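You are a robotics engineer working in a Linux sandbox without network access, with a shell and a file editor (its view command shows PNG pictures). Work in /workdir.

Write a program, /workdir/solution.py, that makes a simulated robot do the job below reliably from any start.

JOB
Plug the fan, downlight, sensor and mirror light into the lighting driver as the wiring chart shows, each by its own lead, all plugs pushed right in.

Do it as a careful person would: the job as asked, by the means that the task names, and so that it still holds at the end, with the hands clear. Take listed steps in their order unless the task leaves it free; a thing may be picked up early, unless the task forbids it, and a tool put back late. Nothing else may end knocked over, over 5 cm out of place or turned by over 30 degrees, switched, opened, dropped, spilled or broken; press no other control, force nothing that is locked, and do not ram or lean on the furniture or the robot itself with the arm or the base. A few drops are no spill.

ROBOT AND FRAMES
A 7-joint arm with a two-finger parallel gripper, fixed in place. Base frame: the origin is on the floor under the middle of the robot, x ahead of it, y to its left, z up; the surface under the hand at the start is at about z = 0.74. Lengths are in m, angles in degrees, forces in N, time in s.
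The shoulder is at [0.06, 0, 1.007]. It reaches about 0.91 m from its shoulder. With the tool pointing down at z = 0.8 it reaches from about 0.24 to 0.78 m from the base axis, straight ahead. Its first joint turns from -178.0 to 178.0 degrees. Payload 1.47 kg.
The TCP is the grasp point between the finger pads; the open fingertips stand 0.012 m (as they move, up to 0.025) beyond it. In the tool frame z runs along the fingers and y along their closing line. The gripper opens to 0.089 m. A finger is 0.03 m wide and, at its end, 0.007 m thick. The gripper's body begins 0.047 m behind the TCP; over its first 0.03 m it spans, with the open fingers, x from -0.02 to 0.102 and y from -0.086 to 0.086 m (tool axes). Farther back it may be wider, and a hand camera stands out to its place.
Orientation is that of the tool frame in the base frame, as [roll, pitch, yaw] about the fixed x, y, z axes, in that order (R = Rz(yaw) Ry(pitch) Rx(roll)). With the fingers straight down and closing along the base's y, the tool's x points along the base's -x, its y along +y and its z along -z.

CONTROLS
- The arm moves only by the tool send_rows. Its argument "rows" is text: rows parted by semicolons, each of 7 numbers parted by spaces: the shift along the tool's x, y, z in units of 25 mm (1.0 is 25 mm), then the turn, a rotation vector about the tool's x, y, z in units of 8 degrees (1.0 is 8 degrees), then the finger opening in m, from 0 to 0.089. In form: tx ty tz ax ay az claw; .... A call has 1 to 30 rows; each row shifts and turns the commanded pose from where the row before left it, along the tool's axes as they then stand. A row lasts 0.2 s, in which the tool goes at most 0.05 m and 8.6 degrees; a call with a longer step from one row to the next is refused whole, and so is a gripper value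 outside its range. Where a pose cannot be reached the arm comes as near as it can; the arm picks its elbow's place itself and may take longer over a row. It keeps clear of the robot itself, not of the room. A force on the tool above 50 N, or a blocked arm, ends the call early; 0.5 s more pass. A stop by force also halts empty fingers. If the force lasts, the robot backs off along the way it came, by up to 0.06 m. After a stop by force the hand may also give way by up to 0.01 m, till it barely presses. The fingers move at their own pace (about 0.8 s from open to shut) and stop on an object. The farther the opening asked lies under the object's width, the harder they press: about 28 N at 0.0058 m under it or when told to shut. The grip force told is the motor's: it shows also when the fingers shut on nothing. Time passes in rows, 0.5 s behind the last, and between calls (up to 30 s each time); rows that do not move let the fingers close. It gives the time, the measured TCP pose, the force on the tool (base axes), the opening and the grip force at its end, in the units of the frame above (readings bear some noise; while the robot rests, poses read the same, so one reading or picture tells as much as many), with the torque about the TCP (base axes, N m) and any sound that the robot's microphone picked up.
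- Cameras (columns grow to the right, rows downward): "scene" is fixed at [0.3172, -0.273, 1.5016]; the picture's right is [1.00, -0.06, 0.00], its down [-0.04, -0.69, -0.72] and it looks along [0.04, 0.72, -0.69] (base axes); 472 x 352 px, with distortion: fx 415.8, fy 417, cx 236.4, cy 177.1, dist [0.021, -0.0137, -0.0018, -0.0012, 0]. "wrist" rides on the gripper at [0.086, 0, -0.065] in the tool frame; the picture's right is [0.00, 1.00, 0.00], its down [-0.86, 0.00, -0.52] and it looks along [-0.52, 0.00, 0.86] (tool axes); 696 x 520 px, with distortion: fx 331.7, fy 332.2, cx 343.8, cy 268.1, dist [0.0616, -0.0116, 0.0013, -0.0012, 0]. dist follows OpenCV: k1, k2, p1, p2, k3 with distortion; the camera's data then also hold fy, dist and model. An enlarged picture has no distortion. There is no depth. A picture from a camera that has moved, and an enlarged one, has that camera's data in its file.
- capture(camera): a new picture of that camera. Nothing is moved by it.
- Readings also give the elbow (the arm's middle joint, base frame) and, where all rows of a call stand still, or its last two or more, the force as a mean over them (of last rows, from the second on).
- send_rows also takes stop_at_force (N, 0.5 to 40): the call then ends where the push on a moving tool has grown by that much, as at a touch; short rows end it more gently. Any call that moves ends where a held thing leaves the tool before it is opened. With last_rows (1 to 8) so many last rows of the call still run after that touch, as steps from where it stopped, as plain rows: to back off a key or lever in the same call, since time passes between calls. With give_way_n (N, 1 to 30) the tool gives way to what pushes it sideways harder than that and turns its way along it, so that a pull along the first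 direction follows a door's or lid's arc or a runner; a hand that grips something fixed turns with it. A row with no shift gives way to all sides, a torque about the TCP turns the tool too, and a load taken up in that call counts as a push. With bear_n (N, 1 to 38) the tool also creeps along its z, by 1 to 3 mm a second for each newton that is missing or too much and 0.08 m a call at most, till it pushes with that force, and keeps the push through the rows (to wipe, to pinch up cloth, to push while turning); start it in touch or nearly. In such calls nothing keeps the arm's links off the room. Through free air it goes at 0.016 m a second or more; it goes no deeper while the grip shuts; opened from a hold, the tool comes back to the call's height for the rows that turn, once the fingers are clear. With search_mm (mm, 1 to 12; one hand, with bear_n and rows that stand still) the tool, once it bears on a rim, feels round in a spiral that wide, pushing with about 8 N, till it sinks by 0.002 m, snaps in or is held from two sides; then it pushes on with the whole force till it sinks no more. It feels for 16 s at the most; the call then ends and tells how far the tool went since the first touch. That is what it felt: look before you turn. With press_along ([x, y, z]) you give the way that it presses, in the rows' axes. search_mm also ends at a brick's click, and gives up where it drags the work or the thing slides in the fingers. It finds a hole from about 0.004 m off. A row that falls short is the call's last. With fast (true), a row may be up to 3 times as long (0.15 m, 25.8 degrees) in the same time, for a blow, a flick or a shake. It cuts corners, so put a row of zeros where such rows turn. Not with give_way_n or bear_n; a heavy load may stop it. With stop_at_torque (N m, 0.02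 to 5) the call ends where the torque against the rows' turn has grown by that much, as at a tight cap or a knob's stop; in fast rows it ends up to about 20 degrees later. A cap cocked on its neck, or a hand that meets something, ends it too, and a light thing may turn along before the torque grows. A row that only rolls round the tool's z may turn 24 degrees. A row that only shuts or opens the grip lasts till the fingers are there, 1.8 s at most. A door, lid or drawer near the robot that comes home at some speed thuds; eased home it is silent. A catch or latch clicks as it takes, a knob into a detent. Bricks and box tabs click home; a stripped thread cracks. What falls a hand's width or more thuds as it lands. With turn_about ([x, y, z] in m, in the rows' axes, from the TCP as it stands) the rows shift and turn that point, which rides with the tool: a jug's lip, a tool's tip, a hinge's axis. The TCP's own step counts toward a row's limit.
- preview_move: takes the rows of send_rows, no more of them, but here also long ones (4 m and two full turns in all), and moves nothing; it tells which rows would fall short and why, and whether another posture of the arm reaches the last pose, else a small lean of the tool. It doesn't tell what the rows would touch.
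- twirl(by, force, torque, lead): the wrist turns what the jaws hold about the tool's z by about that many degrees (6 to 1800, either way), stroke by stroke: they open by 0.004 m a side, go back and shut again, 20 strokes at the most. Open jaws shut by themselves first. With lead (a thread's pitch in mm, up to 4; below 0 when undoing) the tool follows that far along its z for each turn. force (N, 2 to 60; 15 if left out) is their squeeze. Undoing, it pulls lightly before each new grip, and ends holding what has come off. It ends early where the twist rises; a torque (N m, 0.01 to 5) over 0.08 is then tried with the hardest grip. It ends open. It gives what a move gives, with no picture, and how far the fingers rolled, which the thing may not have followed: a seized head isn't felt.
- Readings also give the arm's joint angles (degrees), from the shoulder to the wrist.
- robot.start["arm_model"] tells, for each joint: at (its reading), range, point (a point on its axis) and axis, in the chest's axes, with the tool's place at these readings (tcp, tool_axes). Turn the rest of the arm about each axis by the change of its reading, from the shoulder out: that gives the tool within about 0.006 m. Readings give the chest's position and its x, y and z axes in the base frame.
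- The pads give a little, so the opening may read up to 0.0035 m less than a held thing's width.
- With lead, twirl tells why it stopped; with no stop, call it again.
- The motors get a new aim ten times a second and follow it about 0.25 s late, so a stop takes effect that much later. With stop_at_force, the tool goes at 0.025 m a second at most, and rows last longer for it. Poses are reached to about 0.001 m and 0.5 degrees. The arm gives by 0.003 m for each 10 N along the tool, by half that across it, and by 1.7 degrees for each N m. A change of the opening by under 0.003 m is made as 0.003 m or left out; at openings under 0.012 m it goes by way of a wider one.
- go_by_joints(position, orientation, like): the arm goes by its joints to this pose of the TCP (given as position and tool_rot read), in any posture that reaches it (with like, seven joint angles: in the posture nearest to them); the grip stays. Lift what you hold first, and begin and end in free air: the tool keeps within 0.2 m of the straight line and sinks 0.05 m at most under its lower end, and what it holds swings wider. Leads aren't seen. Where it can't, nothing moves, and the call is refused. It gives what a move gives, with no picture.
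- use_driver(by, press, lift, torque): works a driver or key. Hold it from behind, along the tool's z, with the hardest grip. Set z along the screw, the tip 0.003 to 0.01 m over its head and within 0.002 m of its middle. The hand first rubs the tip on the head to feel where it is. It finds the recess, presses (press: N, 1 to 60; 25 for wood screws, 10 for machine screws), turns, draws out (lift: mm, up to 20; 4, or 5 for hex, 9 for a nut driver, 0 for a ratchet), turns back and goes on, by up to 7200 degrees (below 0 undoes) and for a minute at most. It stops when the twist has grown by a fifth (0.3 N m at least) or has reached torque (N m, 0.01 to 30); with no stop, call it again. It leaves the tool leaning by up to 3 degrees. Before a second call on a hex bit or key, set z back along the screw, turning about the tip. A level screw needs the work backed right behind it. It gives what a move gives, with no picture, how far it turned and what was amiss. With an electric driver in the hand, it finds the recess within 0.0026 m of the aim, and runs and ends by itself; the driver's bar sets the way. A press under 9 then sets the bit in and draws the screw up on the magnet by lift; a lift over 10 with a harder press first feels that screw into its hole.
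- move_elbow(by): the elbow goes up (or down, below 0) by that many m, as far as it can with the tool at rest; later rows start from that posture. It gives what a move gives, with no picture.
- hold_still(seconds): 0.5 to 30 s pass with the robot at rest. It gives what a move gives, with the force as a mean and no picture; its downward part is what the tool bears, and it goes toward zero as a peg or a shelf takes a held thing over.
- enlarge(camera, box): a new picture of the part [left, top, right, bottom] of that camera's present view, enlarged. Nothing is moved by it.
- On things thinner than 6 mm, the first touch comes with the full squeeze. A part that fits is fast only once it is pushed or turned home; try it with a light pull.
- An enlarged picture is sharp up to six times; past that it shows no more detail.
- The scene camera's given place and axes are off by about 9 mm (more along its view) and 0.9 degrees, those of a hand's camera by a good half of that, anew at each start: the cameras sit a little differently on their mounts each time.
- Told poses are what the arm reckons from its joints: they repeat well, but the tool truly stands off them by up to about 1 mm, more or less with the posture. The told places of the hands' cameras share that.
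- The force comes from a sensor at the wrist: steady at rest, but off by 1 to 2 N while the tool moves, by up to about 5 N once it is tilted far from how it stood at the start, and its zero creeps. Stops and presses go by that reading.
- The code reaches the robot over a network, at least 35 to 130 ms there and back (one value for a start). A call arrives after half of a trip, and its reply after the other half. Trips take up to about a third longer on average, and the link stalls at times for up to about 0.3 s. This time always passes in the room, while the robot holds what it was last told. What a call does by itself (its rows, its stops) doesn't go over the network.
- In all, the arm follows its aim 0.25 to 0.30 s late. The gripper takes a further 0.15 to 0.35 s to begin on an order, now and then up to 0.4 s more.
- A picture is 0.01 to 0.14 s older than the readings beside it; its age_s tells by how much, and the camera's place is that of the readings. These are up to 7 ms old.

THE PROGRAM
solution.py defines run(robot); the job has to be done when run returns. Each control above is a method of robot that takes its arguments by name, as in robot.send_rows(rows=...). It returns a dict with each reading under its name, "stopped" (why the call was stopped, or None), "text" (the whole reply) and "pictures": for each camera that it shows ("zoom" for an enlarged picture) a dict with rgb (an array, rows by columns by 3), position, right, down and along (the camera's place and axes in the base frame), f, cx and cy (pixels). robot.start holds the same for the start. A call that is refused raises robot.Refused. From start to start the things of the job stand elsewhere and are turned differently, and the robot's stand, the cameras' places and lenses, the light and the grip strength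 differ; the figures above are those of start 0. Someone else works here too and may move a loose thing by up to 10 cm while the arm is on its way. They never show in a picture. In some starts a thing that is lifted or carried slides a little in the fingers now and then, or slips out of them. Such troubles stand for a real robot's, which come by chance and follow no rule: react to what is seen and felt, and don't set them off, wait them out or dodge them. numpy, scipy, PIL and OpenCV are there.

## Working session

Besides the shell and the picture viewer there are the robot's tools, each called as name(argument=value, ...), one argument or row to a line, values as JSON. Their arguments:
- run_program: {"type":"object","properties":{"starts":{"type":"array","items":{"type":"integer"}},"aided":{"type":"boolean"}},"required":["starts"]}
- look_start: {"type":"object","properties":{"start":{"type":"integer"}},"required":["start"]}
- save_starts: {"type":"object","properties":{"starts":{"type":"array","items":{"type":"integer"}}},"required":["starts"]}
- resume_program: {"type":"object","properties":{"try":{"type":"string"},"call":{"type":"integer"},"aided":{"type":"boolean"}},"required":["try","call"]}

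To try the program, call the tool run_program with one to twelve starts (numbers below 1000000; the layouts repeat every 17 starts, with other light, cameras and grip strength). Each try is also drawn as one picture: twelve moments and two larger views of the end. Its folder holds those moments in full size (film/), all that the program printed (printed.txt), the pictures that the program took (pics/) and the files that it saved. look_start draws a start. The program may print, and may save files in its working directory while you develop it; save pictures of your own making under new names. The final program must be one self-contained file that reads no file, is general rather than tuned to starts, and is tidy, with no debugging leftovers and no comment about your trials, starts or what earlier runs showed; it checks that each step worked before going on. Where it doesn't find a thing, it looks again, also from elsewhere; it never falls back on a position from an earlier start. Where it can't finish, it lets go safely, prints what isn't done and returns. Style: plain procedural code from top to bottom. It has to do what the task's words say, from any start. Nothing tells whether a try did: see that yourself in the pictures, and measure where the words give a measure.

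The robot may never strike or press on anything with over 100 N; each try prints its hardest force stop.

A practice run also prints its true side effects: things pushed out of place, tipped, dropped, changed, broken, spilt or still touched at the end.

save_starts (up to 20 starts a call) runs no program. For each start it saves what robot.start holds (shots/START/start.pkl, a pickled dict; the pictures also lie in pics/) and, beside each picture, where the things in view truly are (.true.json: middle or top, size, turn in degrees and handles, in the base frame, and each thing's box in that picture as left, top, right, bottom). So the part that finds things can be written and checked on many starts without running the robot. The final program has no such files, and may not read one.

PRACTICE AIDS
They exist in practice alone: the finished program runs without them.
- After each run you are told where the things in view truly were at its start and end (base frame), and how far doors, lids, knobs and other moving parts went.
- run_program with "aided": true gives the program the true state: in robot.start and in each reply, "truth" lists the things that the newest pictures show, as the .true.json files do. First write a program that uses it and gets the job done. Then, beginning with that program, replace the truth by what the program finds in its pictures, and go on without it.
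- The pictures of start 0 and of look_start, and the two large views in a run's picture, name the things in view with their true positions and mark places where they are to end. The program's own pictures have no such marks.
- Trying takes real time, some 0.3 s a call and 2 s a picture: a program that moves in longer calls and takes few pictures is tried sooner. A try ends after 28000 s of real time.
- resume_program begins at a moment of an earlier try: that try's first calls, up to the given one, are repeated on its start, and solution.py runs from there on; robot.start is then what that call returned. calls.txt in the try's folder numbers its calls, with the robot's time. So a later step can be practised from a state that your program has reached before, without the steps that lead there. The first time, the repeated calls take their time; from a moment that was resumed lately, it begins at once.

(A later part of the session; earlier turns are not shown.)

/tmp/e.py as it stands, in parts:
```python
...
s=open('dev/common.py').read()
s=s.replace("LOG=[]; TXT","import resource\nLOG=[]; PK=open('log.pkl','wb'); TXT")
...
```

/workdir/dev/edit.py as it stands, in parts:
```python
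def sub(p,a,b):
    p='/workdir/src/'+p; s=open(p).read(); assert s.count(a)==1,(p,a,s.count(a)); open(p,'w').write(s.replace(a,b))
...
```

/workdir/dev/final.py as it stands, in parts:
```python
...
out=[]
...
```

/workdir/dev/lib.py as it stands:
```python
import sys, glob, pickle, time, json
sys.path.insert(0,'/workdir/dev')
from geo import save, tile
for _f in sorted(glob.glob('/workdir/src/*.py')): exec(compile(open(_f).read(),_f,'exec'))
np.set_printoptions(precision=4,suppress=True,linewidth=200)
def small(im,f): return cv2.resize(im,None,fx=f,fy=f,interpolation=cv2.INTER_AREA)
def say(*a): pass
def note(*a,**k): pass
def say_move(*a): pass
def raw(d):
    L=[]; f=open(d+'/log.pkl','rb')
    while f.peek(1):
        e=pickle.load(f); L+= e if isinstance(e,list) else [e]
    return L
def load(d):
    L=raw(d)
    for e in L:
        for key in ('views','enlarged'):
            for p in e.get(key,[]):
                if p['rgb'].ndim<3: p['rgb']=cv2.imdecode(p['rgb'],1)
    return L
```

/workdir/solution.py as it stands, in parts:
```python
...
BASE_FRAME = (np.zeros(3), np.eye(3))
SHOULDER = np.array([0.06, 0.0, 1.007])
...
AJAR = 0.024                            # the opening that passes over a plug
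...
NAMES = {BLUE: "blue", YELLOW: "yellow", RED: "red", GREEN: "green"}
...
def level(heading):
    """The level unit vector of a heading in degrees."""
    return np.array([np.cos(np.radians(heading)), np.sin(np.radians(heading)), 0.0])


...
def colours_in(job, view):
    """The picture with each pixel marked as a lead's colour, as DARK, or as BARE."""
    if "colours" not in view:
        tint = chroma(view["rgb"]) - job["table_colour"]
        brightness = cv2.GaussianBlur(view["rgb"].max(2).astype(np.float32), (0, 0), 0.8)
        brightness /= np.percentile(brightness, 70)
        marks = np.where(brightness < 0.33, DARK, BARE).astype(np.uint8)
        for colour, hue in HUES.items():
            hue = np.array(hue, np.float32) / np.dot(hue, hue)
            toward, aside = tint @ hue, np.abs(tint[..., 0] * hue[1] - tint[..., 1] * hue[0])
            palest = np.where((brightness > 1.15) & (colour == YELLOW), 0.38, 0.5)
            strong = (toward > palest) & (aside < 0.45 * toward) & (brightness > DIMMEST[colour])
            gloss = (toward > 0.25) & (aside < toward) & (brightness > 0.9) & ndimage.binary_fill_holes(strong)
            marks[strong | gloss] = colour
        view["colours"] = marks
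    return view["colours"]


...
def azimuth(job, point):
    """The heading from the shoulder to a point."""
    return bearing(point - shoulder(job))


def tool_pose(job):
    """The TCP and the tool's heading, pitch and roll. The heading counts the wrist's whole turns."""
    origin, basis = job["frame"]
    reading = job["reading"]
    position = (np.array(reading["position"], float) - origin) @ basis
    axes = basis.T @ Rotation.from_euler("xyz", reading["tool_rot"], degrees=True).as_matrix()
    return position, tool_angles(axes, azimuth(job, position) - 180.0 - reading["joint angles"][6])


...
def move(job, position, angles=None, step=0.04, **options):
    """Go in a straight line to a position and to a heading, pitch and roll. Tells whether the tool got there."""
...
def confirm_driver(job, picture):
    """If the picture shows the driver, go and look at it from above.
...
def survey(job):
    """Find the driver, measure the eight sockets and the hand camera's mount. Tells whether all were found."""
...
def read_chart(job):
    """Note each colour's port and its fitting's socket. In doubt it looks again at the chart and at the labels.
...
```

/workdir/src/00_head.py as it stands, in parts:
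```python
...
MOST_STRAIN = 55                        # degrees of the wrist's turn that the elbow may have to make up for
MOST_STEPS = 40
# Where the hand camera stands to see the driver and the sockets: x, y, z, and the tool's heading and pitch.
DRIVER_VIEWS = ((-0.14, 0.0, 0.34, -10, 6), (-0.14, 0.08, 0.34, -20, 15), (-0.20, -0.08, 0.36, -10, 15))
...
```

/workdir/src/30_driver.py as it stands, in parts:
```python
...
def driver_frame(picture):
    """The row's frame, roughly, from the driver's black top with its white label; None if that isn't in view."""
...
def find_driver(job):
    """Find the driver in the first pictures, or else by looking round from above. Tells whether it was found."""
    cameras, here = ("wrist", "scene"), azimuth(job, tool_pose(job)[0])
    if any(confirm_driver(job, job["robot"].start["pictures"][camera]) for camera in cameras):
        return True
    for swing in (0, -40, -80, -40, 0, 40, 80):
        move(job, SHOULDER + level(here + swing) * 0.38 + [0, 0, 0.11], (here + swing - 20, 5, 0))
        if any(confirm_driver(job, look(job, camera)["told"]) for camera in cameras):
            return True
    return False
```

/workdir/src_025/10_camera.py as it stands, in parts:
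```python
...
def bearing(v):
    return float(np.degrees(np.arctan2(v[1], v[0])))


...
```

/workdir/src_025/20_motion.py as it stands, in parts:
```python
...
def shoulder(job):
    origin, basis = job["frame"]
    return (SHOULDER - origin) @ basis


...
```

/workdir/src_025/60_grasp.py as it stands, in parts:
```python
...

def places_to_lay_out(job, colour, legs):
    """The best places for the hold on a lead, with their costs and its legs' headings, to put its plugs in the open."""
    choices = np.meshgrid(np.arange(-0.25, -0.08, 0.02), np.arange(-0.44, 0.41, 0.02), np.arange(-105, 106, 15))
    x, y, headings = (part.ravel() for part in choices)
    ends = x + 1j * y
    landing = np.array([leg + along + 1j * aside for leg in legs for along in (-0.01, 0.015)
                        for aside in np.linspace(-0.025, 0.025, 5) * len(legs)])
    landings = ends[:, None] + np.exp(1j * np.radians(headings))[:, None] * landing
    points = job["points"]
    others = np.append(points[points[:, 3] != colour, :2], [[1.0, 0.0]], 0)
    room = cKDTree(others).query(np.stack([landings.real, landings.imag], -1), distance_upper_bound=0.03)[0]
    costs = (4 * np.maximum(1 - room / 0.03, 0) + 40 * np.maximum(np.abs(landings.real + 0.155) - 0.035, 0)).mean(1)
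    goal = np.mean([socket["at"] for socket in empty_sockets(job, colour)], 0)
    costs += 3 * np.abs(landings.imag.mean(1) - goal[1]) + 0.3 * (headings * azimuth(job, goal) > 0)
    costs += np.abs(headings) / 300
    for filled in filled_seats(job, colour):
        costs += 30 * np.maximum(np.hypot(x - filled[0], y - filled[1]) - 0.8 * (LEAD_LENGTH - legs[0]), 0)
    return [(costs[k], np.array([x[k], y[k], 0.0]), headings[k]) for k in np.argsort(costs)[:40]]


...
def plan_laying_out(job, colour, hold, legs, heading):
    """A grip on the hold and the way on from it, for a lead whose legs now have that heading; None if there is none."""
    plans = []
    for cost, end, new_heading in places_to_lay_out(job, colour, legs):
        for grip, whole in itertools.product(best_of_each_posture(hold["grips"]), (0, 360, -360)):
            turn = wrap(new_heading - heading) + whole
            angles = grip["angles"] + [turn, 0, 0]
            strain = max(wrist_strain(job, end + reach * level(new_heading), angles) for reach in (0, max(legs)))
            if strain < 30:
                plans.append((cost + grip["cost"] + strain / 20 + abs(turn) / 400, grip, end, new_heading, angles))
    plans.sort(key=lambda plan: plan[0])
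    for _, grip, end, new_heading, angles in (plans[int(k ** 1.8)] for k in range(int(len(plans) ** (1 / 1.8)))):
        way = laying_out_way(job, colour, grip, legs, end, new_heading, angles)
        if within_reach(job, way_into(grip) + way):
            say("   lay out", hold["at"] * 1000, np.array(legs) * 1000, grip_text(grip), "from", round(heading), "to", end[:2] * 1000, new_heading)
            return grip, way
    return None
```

```bash
cd /workdir && cat > dev/t_first.py <<'E'
exec(open('/workdir/dev/lib.py').read())
import os
rows={}
for d in sorted(glob.glob('shots/*'),key=lambda d:int(d.split('/')[1])):
    n=int(d.split('/')[1]); s=pickle.load(open(d+'/start.pkl','rb'))
    r=[driver_frame(s['pictures'][c]) for c in ('wrist','scene')]
    rows.setdefault(n%17,[]).append((n,r,s['pictures']['scene']['position'],s['position'],s['pictures']['wrist']['f']))
for k,v in sorted(rows.items()):
    allf=[f for _,r,*_ in v for f in r if f]
    ref=np.median([r[0][0] for _,r,*_ in v if r[0]] or [f[0] for f in allf],0); h=np.median([bearing(f[1][:,0]) for f in allf])
    t=lambda f:'--' if f is None else f"{np.linalg.norm(f[0]-ref)*1000:.0f}/{bearing(f[1][:,0])-h:.0f}"
    print(k,ref[:2].round(2),round(h),' '.join(f"[{t(r[0])} {t(r[1])}]" for n,r,*_ in v), 'cams',len({tuple(np.round(x[2],0)) for x in v}),'f',sorted({round(x[4]) for x in v}))
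E
python3 dev/t_first.py
```

```text
0 [0.42 0.47] 45 [5/2 15/0] [2/0 16/0] [2/0 11/0] [7/0 30/0] cams 2 f [332]
1 [0.41 0.47] 45 [3/0 10/0] [-- 20/0] [-- 14/0] [3/0 17/0] cams 2 f [332]
2 [0.31 0.51] 45 [12/0 27/0] [4/0 6/0] [0/0 20/0] [4/0 8/0] cams 4 f [332]
3 [0.41 0.4 ] 45 [6/0 24/0] [0/0 12/0] [8/0 26/0] [0/0 --] cams 4 f [332]
4 [0.41 0.54] 45 [-- 16/0] [8/0 36/0] [4/0 12/0] [0/0 8/0] cams 2 f [332]
5 [0.52 0.09] 0 [6/0 4/0] [-- 20/0] [0/0 13/0] [20/0 32/0] cams 2 f [332]
6 [0.43 0.5 ] 45 [0/0 13/0] [-- 61/0] [-- 14/0] [-- 20/0] cams 3 f [332]
7 [0.41 0.55] 45 [-- 47/0] [-- 13/0] [0/0 47/0] [-- 23/0] cams 3 f [332]
8 [0.45 0.44] 45 [0/0 9/0] [0/0 8/0] [13/0 11/0] [-- 49/0] cams 2 f [332]
9 [0.38 0.51] 45 [6/0 14/0] [-- 10/0] [6/0 27/0] [-- 14/0] cams 3 f [332]
10 [0.37 0.43] 45 [0/0 18/0] [0/0 24/0] [-- 6/0] [9/0 4/0] cams 2 f [332]
11 [0.41 0.4 ] 45 [2/0 20/0] [-- 14/0] [6/0 --] [2/0 4/0] [7/0 30/0] cams 3 f [332]
12 [0.41 0.4 ] 45 [-- 23/0] [-- 28/0] [-- 17/0] [-- 16/0] [0/0 8/0] cams 3 f [332]
13 [0.51 0.48] 45 [-- 20/0] [-- 32/0] [-- 32/0] [-- 0/0] [-- 11/0] cams 4 f [332]
14 [0.41 0.47] 45 [4/0 13/0] [-- 9/0] [0/0 13/0] [8/0 23/0] [-- 9/0] cams 4 f [332]
15 [0.41 0.47] 45 [-- 41/0] [-- 9/0] [4/0 8/0] [-- 36/0] [4/0 36/0] cams 4 f [332]
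16 [0.53 0.09] 0 [3/0 14/0] [-- 21/0] [-- 22/0] [-- 20/0] [3/0 6/0] cams 3 f [332]
```

```bash
cd /workdir && cat > dev/x_find.py <<'E'
def run(robot):
    np.set_printoptions(precision=3,suppress=True,linewidth=200)
    tool = Rotation.from_euler("xyz", robot.start["tool_rot"], degrees=True).as_matrix()
    eye = np.subtract(robot.start["pictures"]["wrist"]["position"], robot.start["position"]) @ tool
    job = {"robot": robot, "reading": robot.start, "heard": "", "claw": AJAR,
           "frame": BASE_FRAME, "eye": eye, "mount": np.zeros(6), "sockets": [], "wiring": None}
    F=lambda:(job['frame'][0],round(bearing(job['frame'][1][:,0]),1),job.get('table_colour'),job['reading']['time_s'])
    print('scene',confirm_driver(job,robot.start['pictures']['scene']),F())
    job['frame']=BASE_FRAME
    move(job,SHOULDER+level(-20)*0.38+[0,0,0.11],(-40,5,0))
    for p in robot.start['pictures'].values(): p['rgb']=np.asarray(p['rgb'])*0
    global driver_frame,match_chart
    real=driver_frame
    driver_frame=lambda p: real(p) if np.asarray(p['rgb']).shape[1]>600 else None
    print('search',survey(job),F())
    rm=match_chart; n=[0]
    def mc(job,rows,spare):
        w=rm(job,rows,spare); n[0]+=1
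        print('  chart',w and [(NAMES[c][0],round(a['at'][1]*1000),round(b['at'][1]*1000)) for c,(a,b) in w.items()])
        return w if n[0]==5 else None
    match_chart=mc
    print(read_chart(job),job['reading']['time_s'])
E
python3 dev/final.py; cat dev/x_find.py >> solution.py; python3 -m py_compile solution.py
```

```text
unused globals {'run'}
1404 lines; 0 over 120
```

run_program(
  starts=[214,23,313,331,16],
  aided=true,
)

```text
start 214: the program ran to its end; ended at 177 s after 136 calls; force stops 0; side effects: none; picture: runs/028_start214/film.png
truly, at the start (base frame, m): blue lead middle [0.526, 0.252, 0.743]; blue plug middle [0.405, 0.314, 0.747], turned -121.0 degrees; blue plug middle [0.417, 0.356, 0.747], turned 139.0 degrees; yellow lead middle [0.02, 0.475, 0.743]; yellow plug middle [0.125, 0.373, 0.747], turned -117.0 degrees; yellow plug middle [0.151, 0.408, 0.747], turned 76.0 degrees; red lead middle [0.184, 0.544, 0.743]; red plug middle [0.25, 0.412, 0.747], turned 32.0 degrees; red plug middle [0.286, 0.437, 0.747], turned 68.0 degrees; green lead middle [0.334, 0.194, 0.743]; green plug middle [0.278, 0.33, 0.747], turned -90.0 degrees; green plug middle [0.321, 0.34, 0.747], turned -157.0 degrees; wiring chart middle [0.535, 0.62, 0.873], turned -39.0 degrees
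truly, at the end (base frame, m): blue lead middle [0.526, 0.252, 0.743]; blue plug middle [0.405, 0.314, 0.747], turned -121.0 degrees; blue plug middle [0.417, 0.356, 0.747], turned 139.0 degrees; yellow lead middle [0.02, 0.475, 0.743]; yellow plug middle [0.125, 0.373, 0.747], turned -117.0 degrees; yellow plug middle [0.151, 0.408, 0.747], turned 76.0 degrees; red lead middle [0.184, 0.544, 0.743]; red plug middle [0.25, 0.412, 0.747], turned 32.0 degrees; red plug middle [0.286, 0.437, 0.747], turned 68.0 degrees; green lead middle [0.334, 0.194, 0.743]; green plug middle [0.278, 0.33, 0.747], turned -90.0 degrees; green plug middle [0.321, 0.34, 0.747], turned -157.0 degrees
scene True (array([0.382, 0.434, 0.74 ]), 45.0, array([ 0.274, -0.453], dtype=float32), 4.6)
search True (array([0.378, 0.434, 0.74 ]), 45.0, array([ 0.273, -0.445], dtype=float32), 85.6)
  chart [('b', 69, 181), ('y', 23, -180), ('r', -23, 325), ('g', -69, -325)]
  chart [('b', 69, 181), ('y', 23, -180), ('r', -23, 325), ('g', -69, -325)]
  chart [('b', 69, 181), ('y', 23, -180), ('r', -23, 325), ('g', -69, -325)]
False 177.0

start 23: the program ran to its end; ended at 88 s after 69 calls; force stops 0; side effects: none; picture: runs/028_start23/film.png
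truly, at the start (base frame, m): blue lead middle [0.508, 0.307, 0.743]; blue plug middle [0.391, 0.396, 0.747], turned -2.0 degrees; blue plug middle [0.422, 0.426, 0.747], turned -25.0 degrees; yellow lead middle [0.204, 0.512, 0.743]; yellow plug middle [0.283, 0.388, 0.747], turned -130.0 degrees; yellow plug middle [0.316, 0.417, 0.747], turned 63.0 degrees; red lead middle [0.251, 0.665, 0.743]; red plug middle [0.309, 0.544, 0.747], turned 24.0 degrees; red plug middle [0.352, 0.553, 0.747], turned 122.0 degrees; green lead middle [0.509, 0.141, 0.743]; green plug middle [0.41, 0.251, 0.747], turned -87.0 degrees; green plug middle [0.447, 0.275, 0.747], turned -137.0 degrees
truly, at the end (base frame, m): blue lead middle [0.508, 0.307, 0.743]; blue plug middle [0.391, 0.396, 0.747], turned -2.0 degrees; blue plug middle [0.422, 0.426, 0.747], turned -25.0 degrees; yellow lead middle [0.204, 0.512, 0.743]; yellow plug middle [0.283, 0.388, 0.747], turned -130.0 degrees; yellow plug middle [0.316, 0.417, 0.747], turned 63.0 degrees; red lead middle [0.251, 0.665, 0.743]; red plug middle [0.309, 0.544, 0.747], turned 24.0 degrees; red plug middle [0.352, 0.553, 0.747], turned 122.0 degrees; green lead middle [0.509, 0.141, 0.743]; green plug middle [0.41, 0.251, 0.747], turned -87.0 degrees; green plug middle [0.447, 0.275, 0.747], turned -137.0 degrees
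scene True (array([0.458, 0.506, 0.74 ]), 45.0, array([ 0.28 , -0.409], dtype=float32), 5.5)
search False (array([0., 0., 0.]), 0.0, array([ 0.28 , -0.409], dtype=float32), 56.3)
The arm keeps its posture: it found no way there; nothing moved
The arm keeps its posture: it found no way there; nothing moved
The arm keeps its posture: it found no way there; nothing moved
The arm keeps its posture: it found no way there; nothing moved
The arm keeps its posture: it found no way there; nothing moved
The arm keeps its posture: it found no way there; nothing moved
The arm keeps its posture: it found no way there; nothing moved
The arm keeps its posture: it found no way there; nothing moved
The arm keeps its posture: it found no way there; nothing moved
The arm keeps its posture: it found no way there; nothing moved
False 88.4

start 313: the program ran to its end; ended at 94 s after 69 calls; force stops 0; side effects: none; picture: runs/028_start313/film.png
truly, at the start (base frame, m): blue lead middle [0.427, 0.327, 0.743]; blue plug middle [0.342, 0.446, 0.747], turned 14.0 degrees; blue plug middle [0.38, 0.467, 0.747], turned 95.0 degrees; yellow lead middle [0.133, 0.482, 0.743]; yellow plug middle [0.242, 0.383, 0.747], turned -141.0 degrees; yellow plug middle [0.266, 0.42, 0.747], turned -132.0 degrees; red lead middle [0.199, 0.616, 0.743]; red plug middle [0.297, 0.507, 0.747], turned 47.0 degrees; red plug middle [0.325, 0.541, 0.747], turned 84.0 degrees; green lead middle [0.453, 0.183, 0.743]; green plug middle [0.355, 0.294, 0.747], turned 169.0 degrees; green plug middle [0.39, 0.314, 0.747], turned -76.0 degrees
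truly, at the end (base frame, m): blue lead middle [0.427, 0.327, 0.743]; blue plug middle [0.342, 0.446, 0.747], turned 14.0 degrees; blue plug middle [0.38, 0.467, 0.747], turned 95.0 degrees; yellow lead middle [0.133, 0.482, 0.743]; yellow plug middle [0.242, 0.383, 0.747], turned -141.0 degrees; yellow plug middle [0.266, 0.42, 0.747], turned -132.0 degrees; red lead middle [0.199, 0.616, 0.743]; red plug middle [0.297, 0.507, 0.747], turned 47.0 degrees; red plug middle [0.325, 0.541, 0.747], turned 84.0 degrees; green lead middle [0.453, 0.183, 0.743]; green plug middle [0.355, 0.294, 0.747], turned 169.0 degrees; green plug middle [0.39, 0.314, 0.747], turned -76.0 degrees
scene True (array([0.41 , 0.546, 0.74 ]), 45.0, array([ 0.193, -0.403], dtype=float32), 5.0)
search False (array([0., 0., 0.]), 0.0, array([ 0.193, -0.403], dtype=float32), 59.0)
The arm keeps its posture: it found no way there; nothing moved
The arm keeps its posture: it found no way there; nothing moved
The arm keeps its posture: it found no way there; nothing moved
The arm keeps its posture: it found no way there; nothing moved
The arm keeps its posture: it found no way there; nothing moved
The arm keeps its posture: it found no way there; nothing moved
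The arm keeps its posture: it found no way there; nothing moved
The arm keeps its posture: it found no way there; nothing moved
The arm keeps its posture: it found no way there; nothing moved
The arm keeps its posture: it found no way there; nothing moved
False 94.0

start 331: the program ran to its end; ended at 91 s after 69 calls; force stops 0; side effects: none; picture: runs/028_start331/film.png
truly, at the start (base frame, m): blue lead middle [0.577, 0.145, 0.743]; blue plug middle [0.479, 0.253, 0.747], turned -30.0 degrees; blue plug middle [0.512, 0.279, 0.747], turned 116.0 degrees; yellow lead middle [0.166, 0.446, 0.745]; yellow plug middle [0.243, 0.314, 0.747], turned 95.0 degrees; yellow plug middle [0.259, 0.344, 0.747], turned -64.0 degrees; red lead middle [0.223, 0.437, 0.743]; red plug middle [0.343, 0.356, 0.747], turned 154.0 degrees; red plug middle [0.364, 0.392, 0.747], turned 126.0 degrees; green lead middle [0.546, 0.122, 0.744]; green plug middle [0.416, 0.185, 0.747], turned -49.0 degrees; green plug middle [0.436, 0.222, 0.747], turned -78.0 degrees
truly, at the end (base frame, m): blue lead middle [0.577, 0.145, 0.743]; blue plug middle [0.479, 0.253, 0.747], turned -30.0 degrees; blue plug middle [0.512, 0.279, 0.747], turned 116.0 degrees; yellow lead middle [0.166, 0.446, 0.745]; yellow plug middle [0.243, 0.314, 0.747], turned 95.0 degrees; yellow plug middle [0.259, 0.344, 0.747], turned -64.0 degrees; red lead middle [0.223, 0.437, 0.743]; red plug middle [0.343, 0.356, 0.747], turned 154.0 degrees; red plug middle [0.364, 0.392, 0.747], turned 126.0 degrees; green lead middle [0.546, 0.122, 0.744]; green plug middle [0.416, 0.185, 0.747], turned -49.0 degrees; green plug middle [0.436, 0.222, 0.747], turned -78.0 degrees
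scene True (array([0.45 , 0.434, 0.74 ]), 45.0, array([ 0.265, -0.417], dtype=float32), 5.7)
search False (array([0., 0., 0.]), 0.0, array([ 0.265, -0.417], dtype=float32), 57.1)
The arm keeps its posture: it found no way there; nothing moved
The arm keeps its posture: it found no way there; nothing moved
The arm keeps its posture: it found no way there; nothing moved
The arm keeps its posture: it found no way there; nothing moved
The arm keeps its posture: it found no way there; nothing moved
The arm keeps its posture: it found no way there; nothing moved
The arm keeps its posture: it found no way there; nothing moved
The arm keeps its posture: it found no way there; nothing moved
The arm keeps its posture: it found no way there; nothing moved
The arm keeps its posture: it found no way there; nothing moved
False 91.1

start 16: the program ran to its end; ended at 167 s after 136 calls; force stops 0; side effects: none; picture: runs/028_start16/film.png
truly, at the start (base frame, m): blue lead middle [0.45, -0.13, 0.745]; blue plug middle [0.473, 0.015, 0.747], turned -67.0 degrees; blue plug middle [0.514, 0.003, 0.747], turned 4.0 degrees; yellow lead middle [0.426, 0.232, 0.745]; yellow plug middle [0.388, 0.093, 0.747], turned 56.0 degrees; yellow plug middle [0.431, 0.086, 0.747], turned 30.0 degrees; red lead middle [0.401, 0.325, 0.743]; red plug middle [0.441, 0.184, 0.747], turned -9.0 degrees; red plug middle [0.481, 0.202, 0.747], turned 113.0 degrees; green lead middle [0.421, -0.131, 0.744]; green plug middle [0.312, -0.032, 0.747], turned -91.0 degrees; green plug middle [0.348, -0.004, 0.747], turned -139.0 degrees; wiring chart middle [0.802, 0.155, 0.873], turned -89.0 degrees
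truly, at the end (base frame, m): blue lead middle [0.45, -0.13, 0.745]; blue plug middle [0.473, 0.015, 0.747], turned -67.0 degrees; yellow lead middle [0.426, 0.232, 0.745]; yellow plug middle [0.388, 0.093, 0.747], turned 56.0 degrees; yellow plug middle [0.431, 0.086, 0.747], turned 30.0 degrees; green lead middle [0.421, -0.131, 0.744]; green plug middle [0.312, -0.032, 0.747], turned -91.0 degrees; green plug middle [0.348, -0.004, 0.747], turned -139.0 degrees
scene True (array([0.532, 0.092, 0.74 ]), 0.0, array([ 0.222, -0.403], dtype=float32), 4.9)
search True (array([0.525, 0.089, 0.74 ]), -0.0, array([ 0.219, -0.395], dtype=float32), 80.4)
  chart [('b', 69, 180), ('y', 23, -180), ('r', -23, 325), ('g', -69, -326)]
  chart [('b', 69, 180), ('y', 23, -180), ('r', -23, 325), ('g', -69, -326)]
  chart [('b', 69, 180), ('y', 23, -180), ('r', -23, 325), ('g', -69, -326)]
  chart [('b', 69, 180), ('y', 23, -180), ('r', -23, 325), ('g', -69, -326)]
False 166.8
```

```bash
cd /workdir && python3 - <<'E'
exec(open('dev/edit.py').read())
f='30_driver.py'
sub(f,'''    cameras, here = ("wrist", "scene"), azimuth(job, tool_pose(job)[0])
''','''    cameras = ("wrist", "scene")
''')
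sub(f,'''    for swing in (0, -40, -80, -40, 0, 40, 80):
        move(job, SHOULDER + level(here + swing) * 0.38 + [0, 0, 0.11], (here + swing - 20, 5, 0))
''','''    for heading in (50, 85, 50, 15, -20, -55, -90):
        move(job, SHOULDER + level(heading) * 0.40 + [0, 0, 0.11], (heading - 10, 22, 0))
''')
s=open('dev/x_find.py').read()
s=s[:s.index('    rm=match_chart')].replace("print('search',survey(job),F())","print('search',find_driver(job),F())")
open('dev/x_find.py','w').write(s)
E
python3 dev/final.py; cat dev/x_find.py >> solution.py; python3 -m py_compile solution.py
```

```text
unused globals {'run'}
1404 lines; 0 over 120
```

run_program(
  starts=[23,313,331,16],
  aided=true,
)

```text
start 23: the program ran to its end; ended at 24 s after 7 calls; force stops 0; side effects: none; picture: runs/029_start23/film.png
truly, at the start (base frame, m): blue lead middle [0.508, 0.307, 0.743]; blue plug middle [0.391, 0.396, 0.747], turned -2.0 degrees; blue plug middle [0.422, 0.426, 0.747], turned -25.0 degrees; yellow lead middle [0.204, 0.512, 0.743]; yellow plug middle [0.283, 0.388, 0.747], turned -130.0 degrees; yellow plug middle [0.316, 0.417, 0.747], turned 63.0 degrees; red lead middle [0.251, 0.665, 0.743]; red plug middle [0.309, 0.544, 0.747], turned 24.0 degrees; red plug middle [0.352, 0.553, 0.747], turned 122.0 degrees; green lead middle [0.509, 0.141, 0.743]; green plug middle [0.41, 0.251, 0.747], turned -87.0 degrees; green plug middle [0.447, 0.275, 0.747], turned -137.0 degrees
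truly, at the end (base frame, m): blue lead middle [0.508, 0.307, 0.743]; blue plug middle [0.391, 0.396, 0.747], turned -2.0 degrees; blue plug middle [0.422, 0.426, 0.747], turned -25.0 degrees; yellow lead middle [0.204, 0.512, 0.743]; yellow plug middle [0.283, 0.388, 0.747], turned -130.0 degrees; yellow plug middle [0.316, 0.417, 0.747], turned 63.0 degrees; red lead middle [0.251, 0.665, 0.743]; red plug middle [0.309, 0.544, 0.747], turned 24.0 degrees; red plug middle [0.352, 0.553, 0.747], turned 122.0 degrees; green lead middle [0.509, 0.141, 0.743]; green plug middle [0.41, 0.251, 0.747], turned -87.0 degrees; green plug middle [0.447, 0.275, 0.747], turned -137.0 degrees; wiring chart middle [0.635, 0.701, 0.873], turned -32.0 degrees
scene True (array([0.458, 0.506, 0.74 ]), 45.0, array([ 0.28 , -0.409], dtype=float32), 5.2)
search True (array([0.458, 0.506, 0.74 ]), 45.0, array([ 0.28 , -0.418], dtype=float32), 24.3)

start 313: the program ran to its end; ended at 23 s after 7 calls; force stops 0; side effects: none; picture: runs/029_start313/film.png
truly, at the start (base frame, m): blue lead middle [0.427, 0.327, 0.743]; blue plug middle [0.342, 0.446, 0.747], turned 14.0 degrees; blue plug middle [0.38, 0.467, 0.747], turned 95.0 degrees; yellow lead middle [0.133, 0.482, 0.743]; yellow plug middle [0.242, 0.383, 0.747], turned -141.0 degrees; yellow plug middle [0.266, 0.42, 0.747], turned -132.0 degrees; red lead middle [0.199, 0.616, 0.743]; red plug middle [0.297, 0.507, 0.747], turned 47.0 degrees; red plug middle [0.325, 0.541, 0.747], turned 84.0 degrees; green lead middle [0.453, 0.183, 0.743]; green plug middle [0.355, 0.294, 0.747], turned 169.0 degrees; green plug middle [0.39, 0.314, 0.747], turned -76.0 degrees
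truly, at the end (base frame, m): blue lead middle [0.427, 0.327, 0.743]; blue plug middle [0.342, 0.446, 0.747], turned 14.0 degrees; blue plug middle [0.38, 0.467, 0.747], turned 95.0 degrees; yellow lead middle [0.133, 0.482, 0.743]; yellow plug middle [0.242, 0.383, 0.747], turned -141.0 degrees; yellow plug middle [0.266, 0.42, 0.747], turned -132.0 degrees; red lead middle [0.199, 0.616, 0.743]; red plug middle [0.297, 0.507, 0.747], turned 47.0 degrees; red plug middle [0.325, 0.541, 0.747], turned 84.0 degrees; green lead middle [0.453, 0.183, 0.743]; green plug middle [0.355, 0.294, 0.747], turned 169.0 degrees; green plug middle [0.39, 0.314, 0.747], turned -76.0 degrees; wiring chart middle [0.598, 0.694, 0.873], turned -43.0 degrees
scene True (array([0.41 , 0.546, 0.74 ]), 45.0, array([ 0.193, -0.403], dtype=float32), 4.7)
search True (array([0.41 , 0.546, 0.74 ]), 45.0, array([ 0.192, -0.397], dtype=float32), 22.9)

start 331: the program ran to its end; ended at 23 s after 7 calls; force stops 0; side effects: none; picture: runs/029_start331/film.png
truly, at the start (base frame, m): blue lead middle [0.577, 0.145, 0.743]; blue plug middle [0.479, 0.253, 0.747], turned -30.0 degrees; blue plug middle [0.512, 0.279, 0.747], turned 116.0 degrees; yellow lead middle [0.166, 0.446, 0.745]; yellow plug middle [0.243, 0.314, 0.747], turned 95.0 degrees; yellow plug middle [0.259, 0.344, 0.747], turned -64.0 degrees; red lead middle [0.223, 0.437, 0.743]; red plug middle [0.343, 0.356, 0.747], turned 154.0 degrees; red plug middle [0.364, 0.392, 0.747], turned 126.0 degrees; green lead middle [0.546, 0.122, 0.744]; green plug middle [0.416, 0.185, 0.747], turned -49.0 degrees; green plug middle [0.436, 0.222, 0.747], turned -78.0 degrees
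truly, at the end (base frame, m): blue lead middle [0.577, 0.145, 0.743]; blue plug middle [0.479, 0.253, 0.747], turned -30.0 degrees; blue plug middle [0.512, 0.279, 0.747], turned 116.0 degrees; yellow lead middle [0.166, 0.446, 0.745]; yellow plug middle [0.243, 0.314, 0.747], turned 95.0 degrees; yellow plug middle [0.259, 0.344, 0.747], turned -64.0 degrees; red lead middle [0.223, 0.437, 0.743]; red plug middle [0.343, 0.356, 0.747], turned 154.0 degrees; red plug middle [0.364, 0.392, 0.747], turned 126.0 degrees; green lead middle [0.546, 0.122, 0.744]; green plug middle [0.416, 0.185, 0.747], turned -49.0 degrees; green plug middle [0.436, 0.222, 0.747], turned -78.0 degrees; wiring chart middle [0.537, 0.688, 0.873], turned -50.0 degrees
scene True (array([0.45 , 0.434, 0.74 ]), 45.0, array([ 0.266, -0.416], dtype=float32), 4.9)
search True (array([0.45 , 0.434, 0.74 ]), 45.0, array([ 0.266, -0.42 ], dtype=float32), 23.0)

start 16: the program ran to its end; ended at 35 s after 16 calls; force stops 0; side effects: none; picture: runs/029_start16/film.png
truly, at the start (base frame, m): blue lead middle [0.45, -0.13, 0.745]; blue plug middle [0.473, 0.015, 0.747], turned -67.0 degrees; blue plug middle [0.514, 0.003, 0.747], turned 4.0 degrees; yellow lead middle [0.426, 0.232, 0.745]; yellow plug middle [0.388, 0.093, 0.747], turned 56.0 degrees; yellow plug middle [0.431, 0.086, 0.747], turned 30.0 degrees; red lead middle [0.401, 0.325, 0.743]; red plug middle [0.441, 0.184, 0.747], turned -9.0 degrees; red plug middle [0.481, 0.202, 0.747], turned 113.0 degrees; green lead middle [0.421, -0.131, 0.744]; green plug middle [0.312, -0.032, 0.747], turned -91.0 degrees; green plug middle [0.348, -0.004, 0.747], turned -139.0 degrees; wiring chart middle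 [0.802, 0.155, 0.873], turned -89.0 degrees
truly, at the end (base frame, m): blue lead middle [0.45, -0.13, 0.745]; blue plug middle [0.473, 0.015, 0.747], turned -67.0 degrees; blue plug middle [0.514, 0.003, 0.747], turned 4.0 degrees; yellow lead middle [0.426, 0.232, 0.745]; yellow plug middle [0.388, 0.093, 0.747], turned 56.0 degrees; yellow plug middle [0.431, 0.086, 0.747], turned 30.0 degrees; red lead middle [0.401, 0.325, 0.743]; red plug middle [0.441, 0.184, 0.747], turned -9.0 degrees; red plug middle [0.481, 0.202, 0.747], turned 113.0 degrees; green lead middle [0.421, -0.131, 0.744]; green plug middle [0.312, -0.032, 0.747], turned -91.0 degrees; green plug middle [0.348, -0.004, 0.747], turned -139.0 degrees; wiring chart middle [0.802, 0.155, 0.873], turned -89.0 degrees
scene True (array([0.532, 0.092, 0.74 ]), 0.0, array([ 0.222, -0.403], dtype=float32), 4.6)
search True (array([0.532, 0.092, 0.74 ]), 0.0, array([ 0.22 , -0.399], dtype=float32), 35.4)
```

```bash
cd /workdir && cat > dev/probe_block.py <<'E'
def run(robot):
    np.set_printoptions(precision=3,suppress=True,linewidth=200)
    job = {"robot": robot, "reading": robot.start, "heard": "", "claw": AJAR, "frame": BASE_FRAME, "mount": np.zeros(6)}
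    def show(t):
        rd=job['reading']; print(t,np.round(rd['joint angles']),np.array(rd['elbow']),np.array(rd['position']),rd['stopped'],rd['time_s'])
    for z,r,b in ((1.1,0.5,70),(1.1,0.42,70)):
        p=SHOULDER+level(b)*r; p[2]=z
        move(job,p,(b-160,0,0)); show('at')
        job['reading']=robot.move_elbow(by=0.1); show('up'); print(job['reading']['text'][:150])
        move(job,p,(b-385,0,0)); show('wound')
        move(job,p,(b-200,0,0)); show('back')
        job['reading']=robot.move_elbow(by=0.1); show('up'); print(job['reading']['text'][:150])
        move(job,p,(b+25,0,0)); show('wound')
        move(job,p,(b-100,0,0)); show('back')
        job['reading']=robot.move_elbow(by=0.1); show('up'); print(job['reading']['text'][:150])
def say_move(*a): pass
E
python3 dev/final.py; cat dev/probe_block.py >> solution.py; python3 -m py_compile solution.py
```

```text
unused globals {'run'}
1404 lines; 0 over 120
```

run_program(
  starts=[34],
  aided=true,
)

```text
start 34: the program ran to its end; ended at 59 s after 16 calls; force stops 0; side effects: none; picture: runs/030_start34/film.png
truly, at the start (base frame, m): blue lead middle [0.559, 0.226, 0.743]; blue plug middle [0.434, 0.294, 0.747], turned 177.0 degrees; blue plug middle [0.454, 0.333, 0.747], turned 139.0 degrees; yellow lead middle [0.211, 0.477, 0.743]; yellow plug middle [0.24, 0.332, 0.747], turned 179.0 degrees; yellow plug middle [0.282, 0.347, 0.747], turned 30.0 degrees; red lead middle [0.235, 0.563, 0.744]; red plug middle [0.328, 0.456, 0.747], turned -19.0 degrees; red plug middle [0.362, 0.483, 0.747], turned 146.0 degrees; green lead middle [0.507, 0.123, 0.743]; green plug middle [0.382, 0.202, 0.747], turned -71.0 degrees; green plug middle [0.411, 0.235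, 0.747], turned -122.0 degrees
truly, at the end (base frame, m): blue lead middle [0.559, 0.226, 0.743]; blue plug middle [0.434, 0.294, 0.747], turned 177.0 degrees; blue plug middle [0.454, 0.333, 0.747], turned 139.0 degrees; yellow lead middle [0.211, 0.477, 0.743]; yellow plug middle [0.24, 0.332, 0.747], turned 179.0 degrees; yellow plug middle [0.282, 0.347, 0.747], turned 30.0 degrees; red lead middle [0.235, 0.563, 0.744]; red plug middle [0.328, 0.456, 0.747], turned -19.0 degrees; red plug middle [0.362, 0.483, 0.747], turned 146.0 degrees; green lead middle [0.507, 0.123, 0.743]; green plug middle [0.382, 0.202, 0.747], turned -71.0 degrees; green plug middle [0.411, 0.235, 0.747], turned -122.0 degrees
at [ 91.   5. -22.  89.   2.  86. -21.] [0.079 0.076 1.294] [0.231 0.47  1.101] None 3.2
up [ 91.   5. -22.  89.   2.  86. -22.] [0.079 0.075 1.294] [0.231 0.469 1.1  ] None 4.2
time_s: 4.2
position: [0.2308, 0.4694, 1.1001]
tool_rot: [179.8, 0.2, 90.2]
contact_force: [0.0, 0.0, 0.0]
wrist_torque: [0.0, 0.0, 0.0]
grip_width: 0
wound [140.  28. -92.  88.  29.  92. 175.] [-0.012  0.13   1.265] [0.231 0.47  1.1  ] None 11.3
back [123.   9. -59.  89.   8.  87.  14.] [0.057 0.086 1.292] [0.231 0.47  1.1  ] None 16.4
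up [123.   9. -59.  89.   8.  87.  14.] [0.057 0.086 1.292] [0.231 0.47  1.099] None 17.4
time_s: 17.4
position: [0.2307, 0.4696, 1.0995]
tool_rot: [179.9, 0.3, 50.1]
contact_force: [-0.1, 0.2, 0.1]
wrist_torque: [-0.02, -0.02, 0.0]
grip_wi
wound [   5.   48.  105.   86.  -47.  103. -173.] [0.263 0.069 1.214] [0.231 0.47  1.1  ] None 25.9
back [  1.  24.  87.  88. -24.  91. -63.] [0.18  0.055 1.274] [0.231 0.469 1.1  ] None 29.7
up [  7.  13.  72.  89. -13.  87. -71.] [0.136 0.059 1.289] [0.231 0.469 1.1  ] None 31.0
time_s: 31.0
position: [0.231, 0.4694, 1.0996]
tool_rot: [-179.8, 0.3, 150.2]
contact_force: [-0.1, -0.1, 0.1]
wrist_torque: [0.01, -0.01, -0.01]
grip
at [ -2. -25.  56. 106.  21.  88. -38.] [-0.037  0.046  1.285] [0.203 0.395 1.101] None 33.2
up [ 17. -17.  45. 107.  12.  85. -31.] [0.001 0.021 1.298] [0.203 0.395 1.1  ] None 34.5
time_s: 34.5
position: [0.2033, 0.3949, 1.1]
tool_rot: [-180.0, -0.4, 90.0]
contact_force: [-0.1, 0.1, 0.1]
wrist_torque: [-0.01, -0.02, -0.01]
grip_w
wound [ -9. -30.  60. 105.  25.  91. 175.] [-0.053  0.065  1.275] [0.203 0.395 1.1  ] None 40.9
back [ 26. -15.  38. 107.   9.  84.  12.] [0.014 0.014 1.301] [0.204 0.396 1.1  ] None 46.2
up [ 26. -15.  38. 107.   9.  84.  12.] [0.014 0.014 1.301] [0.204 0.396 1.1  ] None 47.2
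time_s: 47.2
position: [0.2039, 0.3955, 1.1001]
tool_rot: [-179.9, -0.4, 50.2]
contact_force: [-0.1, 0.0, 0.0]
wrist_torque: [0.0, -0.02, -0.01]
grip_
wound [ 159.  -39.  -62.  104.  -34.   96. -175.] [ 0.23  -0.016  1.251] [0.203 0.395 1.099] None 54.0
back [132. -19. -51. 106. -15.  87. -67.] [ 0.133 -0.021  1.295] [0.203 0.395 1.101] None 57.8
up [118. -15. -41. 106. -10.  85. -71.] [ 0.108 -0.017  1.3  ] [0.203 0.395 1.101] None 59.0
time_s: 59.0
position: [0.2034, 0.395, 1.1012]
tool_rot: [-179.9, 0.0, 150.1]
contact_force: [0.2, -0.2, 0.3]
wrist_torque: [0.03, 0.02, 0.0]
grip_wid
```

```bash
cd /workdir && python3 - <<'E'
exec(open('dev/edit.py').read())
f='60_grasp.py'
sub(f,'def places_to_lay_out(job, colour, legs):','def places_to_lay_out(job, colour, hold, legs):')
sub(f,'in places_to_lay_out(job, colour, legs):','in places_to_lay_out(job, colour, hold, legs):')
sub(f,'''    costs += np.abs(headings) / 300
''','''    costs += np.abs(headings) / 300
    swings = np.angle(ends - complex(*shoulder(job)[:2]), deg=True)
    elbows = bearing(job["frame"][1][:, 0]) + swings + (swings - azimuth(job, hold["at"])) / 4
    costs += 0.1 * np.maximum(elbows - MOST_SWING, 0)                   # on a long swing the elbow runs ahead
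''')
sub('00_head.py','''MOST_STEPS = 40
''','''MOST_SWING = 103                        # the elbow's heading, beyond which it nears the pole on the robot's stand
MOST_STEPS = 40
''')
E
python3 dev/final.py; cat > dev/t_ends.py <<'E'
import glob,pickle,sys
def build(d):
    g={'say':lambda *a:None,'note':lambda *a,**k:None,'say_move':lambda *a:None,'grip_text':lambda g:''}
    for f in sorted(glob.glob(f'/workdir/{d}/*.py')): exec(compile(open(f).read(),f,'exec'),g)
    return g
old,new=build('src_025'),build('src')
import numpy as np
for d in sorted(glob.glob('runs/023_*')):
    f=open(d+'/log.pkl','rb'); out=[]
    while f.peek(1):
        e=pickle.load(f)
        if e['kind']=='map': st=e['state']; marks=e['marks']
        if e['kind']=='cable':
            job=pickle.loads(st); g=new
            pts=g['grid']([0.04,0.55,0.007],[0,-0.001,0],[-0.001,0,0],1100,345); g['read_map'](job,marks,pts)
            a=old['places_to_lay_out'](job,e['colour'],[.25,.25])[0]; b=new['places_to_lay_out'](job,e['colour'],{'at':e['at']},[.25,.25])[0]
            T=lambda a:f"{a[0]:.1f}:{a[1][0]*100:.0f},{a[1][1]*100:.0f},{a[2]}"
            out.append(f"{'byrg'[e['colour']]}{e['at'][1]*100:.0f} "+(T(a) if T(a)==T(b) else T(a)+' -> '+T(b)))
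    print(d[14:],' | '.join(out))
E
python3 dev/t_ends.py
```

```text
unused globals {'run'}
1408 lines; 0 over 120
103 r38 0.5:-23,40,-75 | b-26 1.1:-25,36,-60 -> 1.2:-21,18,-75 | b13 1.0:-21,18,-75
107 r31 0.5:-23,40,-75 | b-27 1.0:-25,38,-60
108 r36 0.5:-23,40,-75 | b-29 1.1:-25,36,-60 -> 1.1:-21,18,-75 | g-41 0.5:-23,-44,75
109 r31 0.5:-23,40,-75 | b-27 1.1:-25,38,-60 -> 1.3:-25,-10,60 | g-39 0.5:-23,-44,75
110 r26 0.5:-23,40,-75 | b-33 1.1:-25,38,-60 -> 1.3:-25,-8,60 | g-40 0.5:-23,-44,75
111 r37 0.5:-23,40,-75 | b-30 1.1:-25,38,-60 -> 1.3:-25,-10,60 | g-29 0.5:-23,-44,75
113 r25 0.5:-23,40,-75 -> 0.5:-21,40,-75 | b-31 1.1:-25,38,-60 -> 1.3:-25,-10,60 | g-36 0.6:-23,-44,75
114 r39 0.5:-23,40,-75 -> 0.5:-21,40,-75 | b-39 1.1:-25,38,-60 -> 1.2:-25,-8,60
116 r29 0.5:-23,40,-75 | b-34 1.1:-25,40,-60 -> 1.3:-25,-8,60 | b36 1.1:-25,38,-60 | g-34 0.6:-23,-44,75
19 r25 0.5:-21,38,-75 -> 0.7:-15,38,-90 | b-38 1.5:-23,2,-75 | y40 0.5:-23,18,-75
30 r34 0.5:-23,40,-75 | b-25 1.0:-25,38,-60 -> 1.2:-25,-10,60 | g-27 0.5:-23,-44,75
34 r30 0.5:-23,40,-75 -> 0.5:-21,40,-75 | b-38 1.1:-25,38,-60 -> 1.2:-21,18,-75 | b38 1.0:-25,38,-60 | g-42 0.5:-23,-44,75
```

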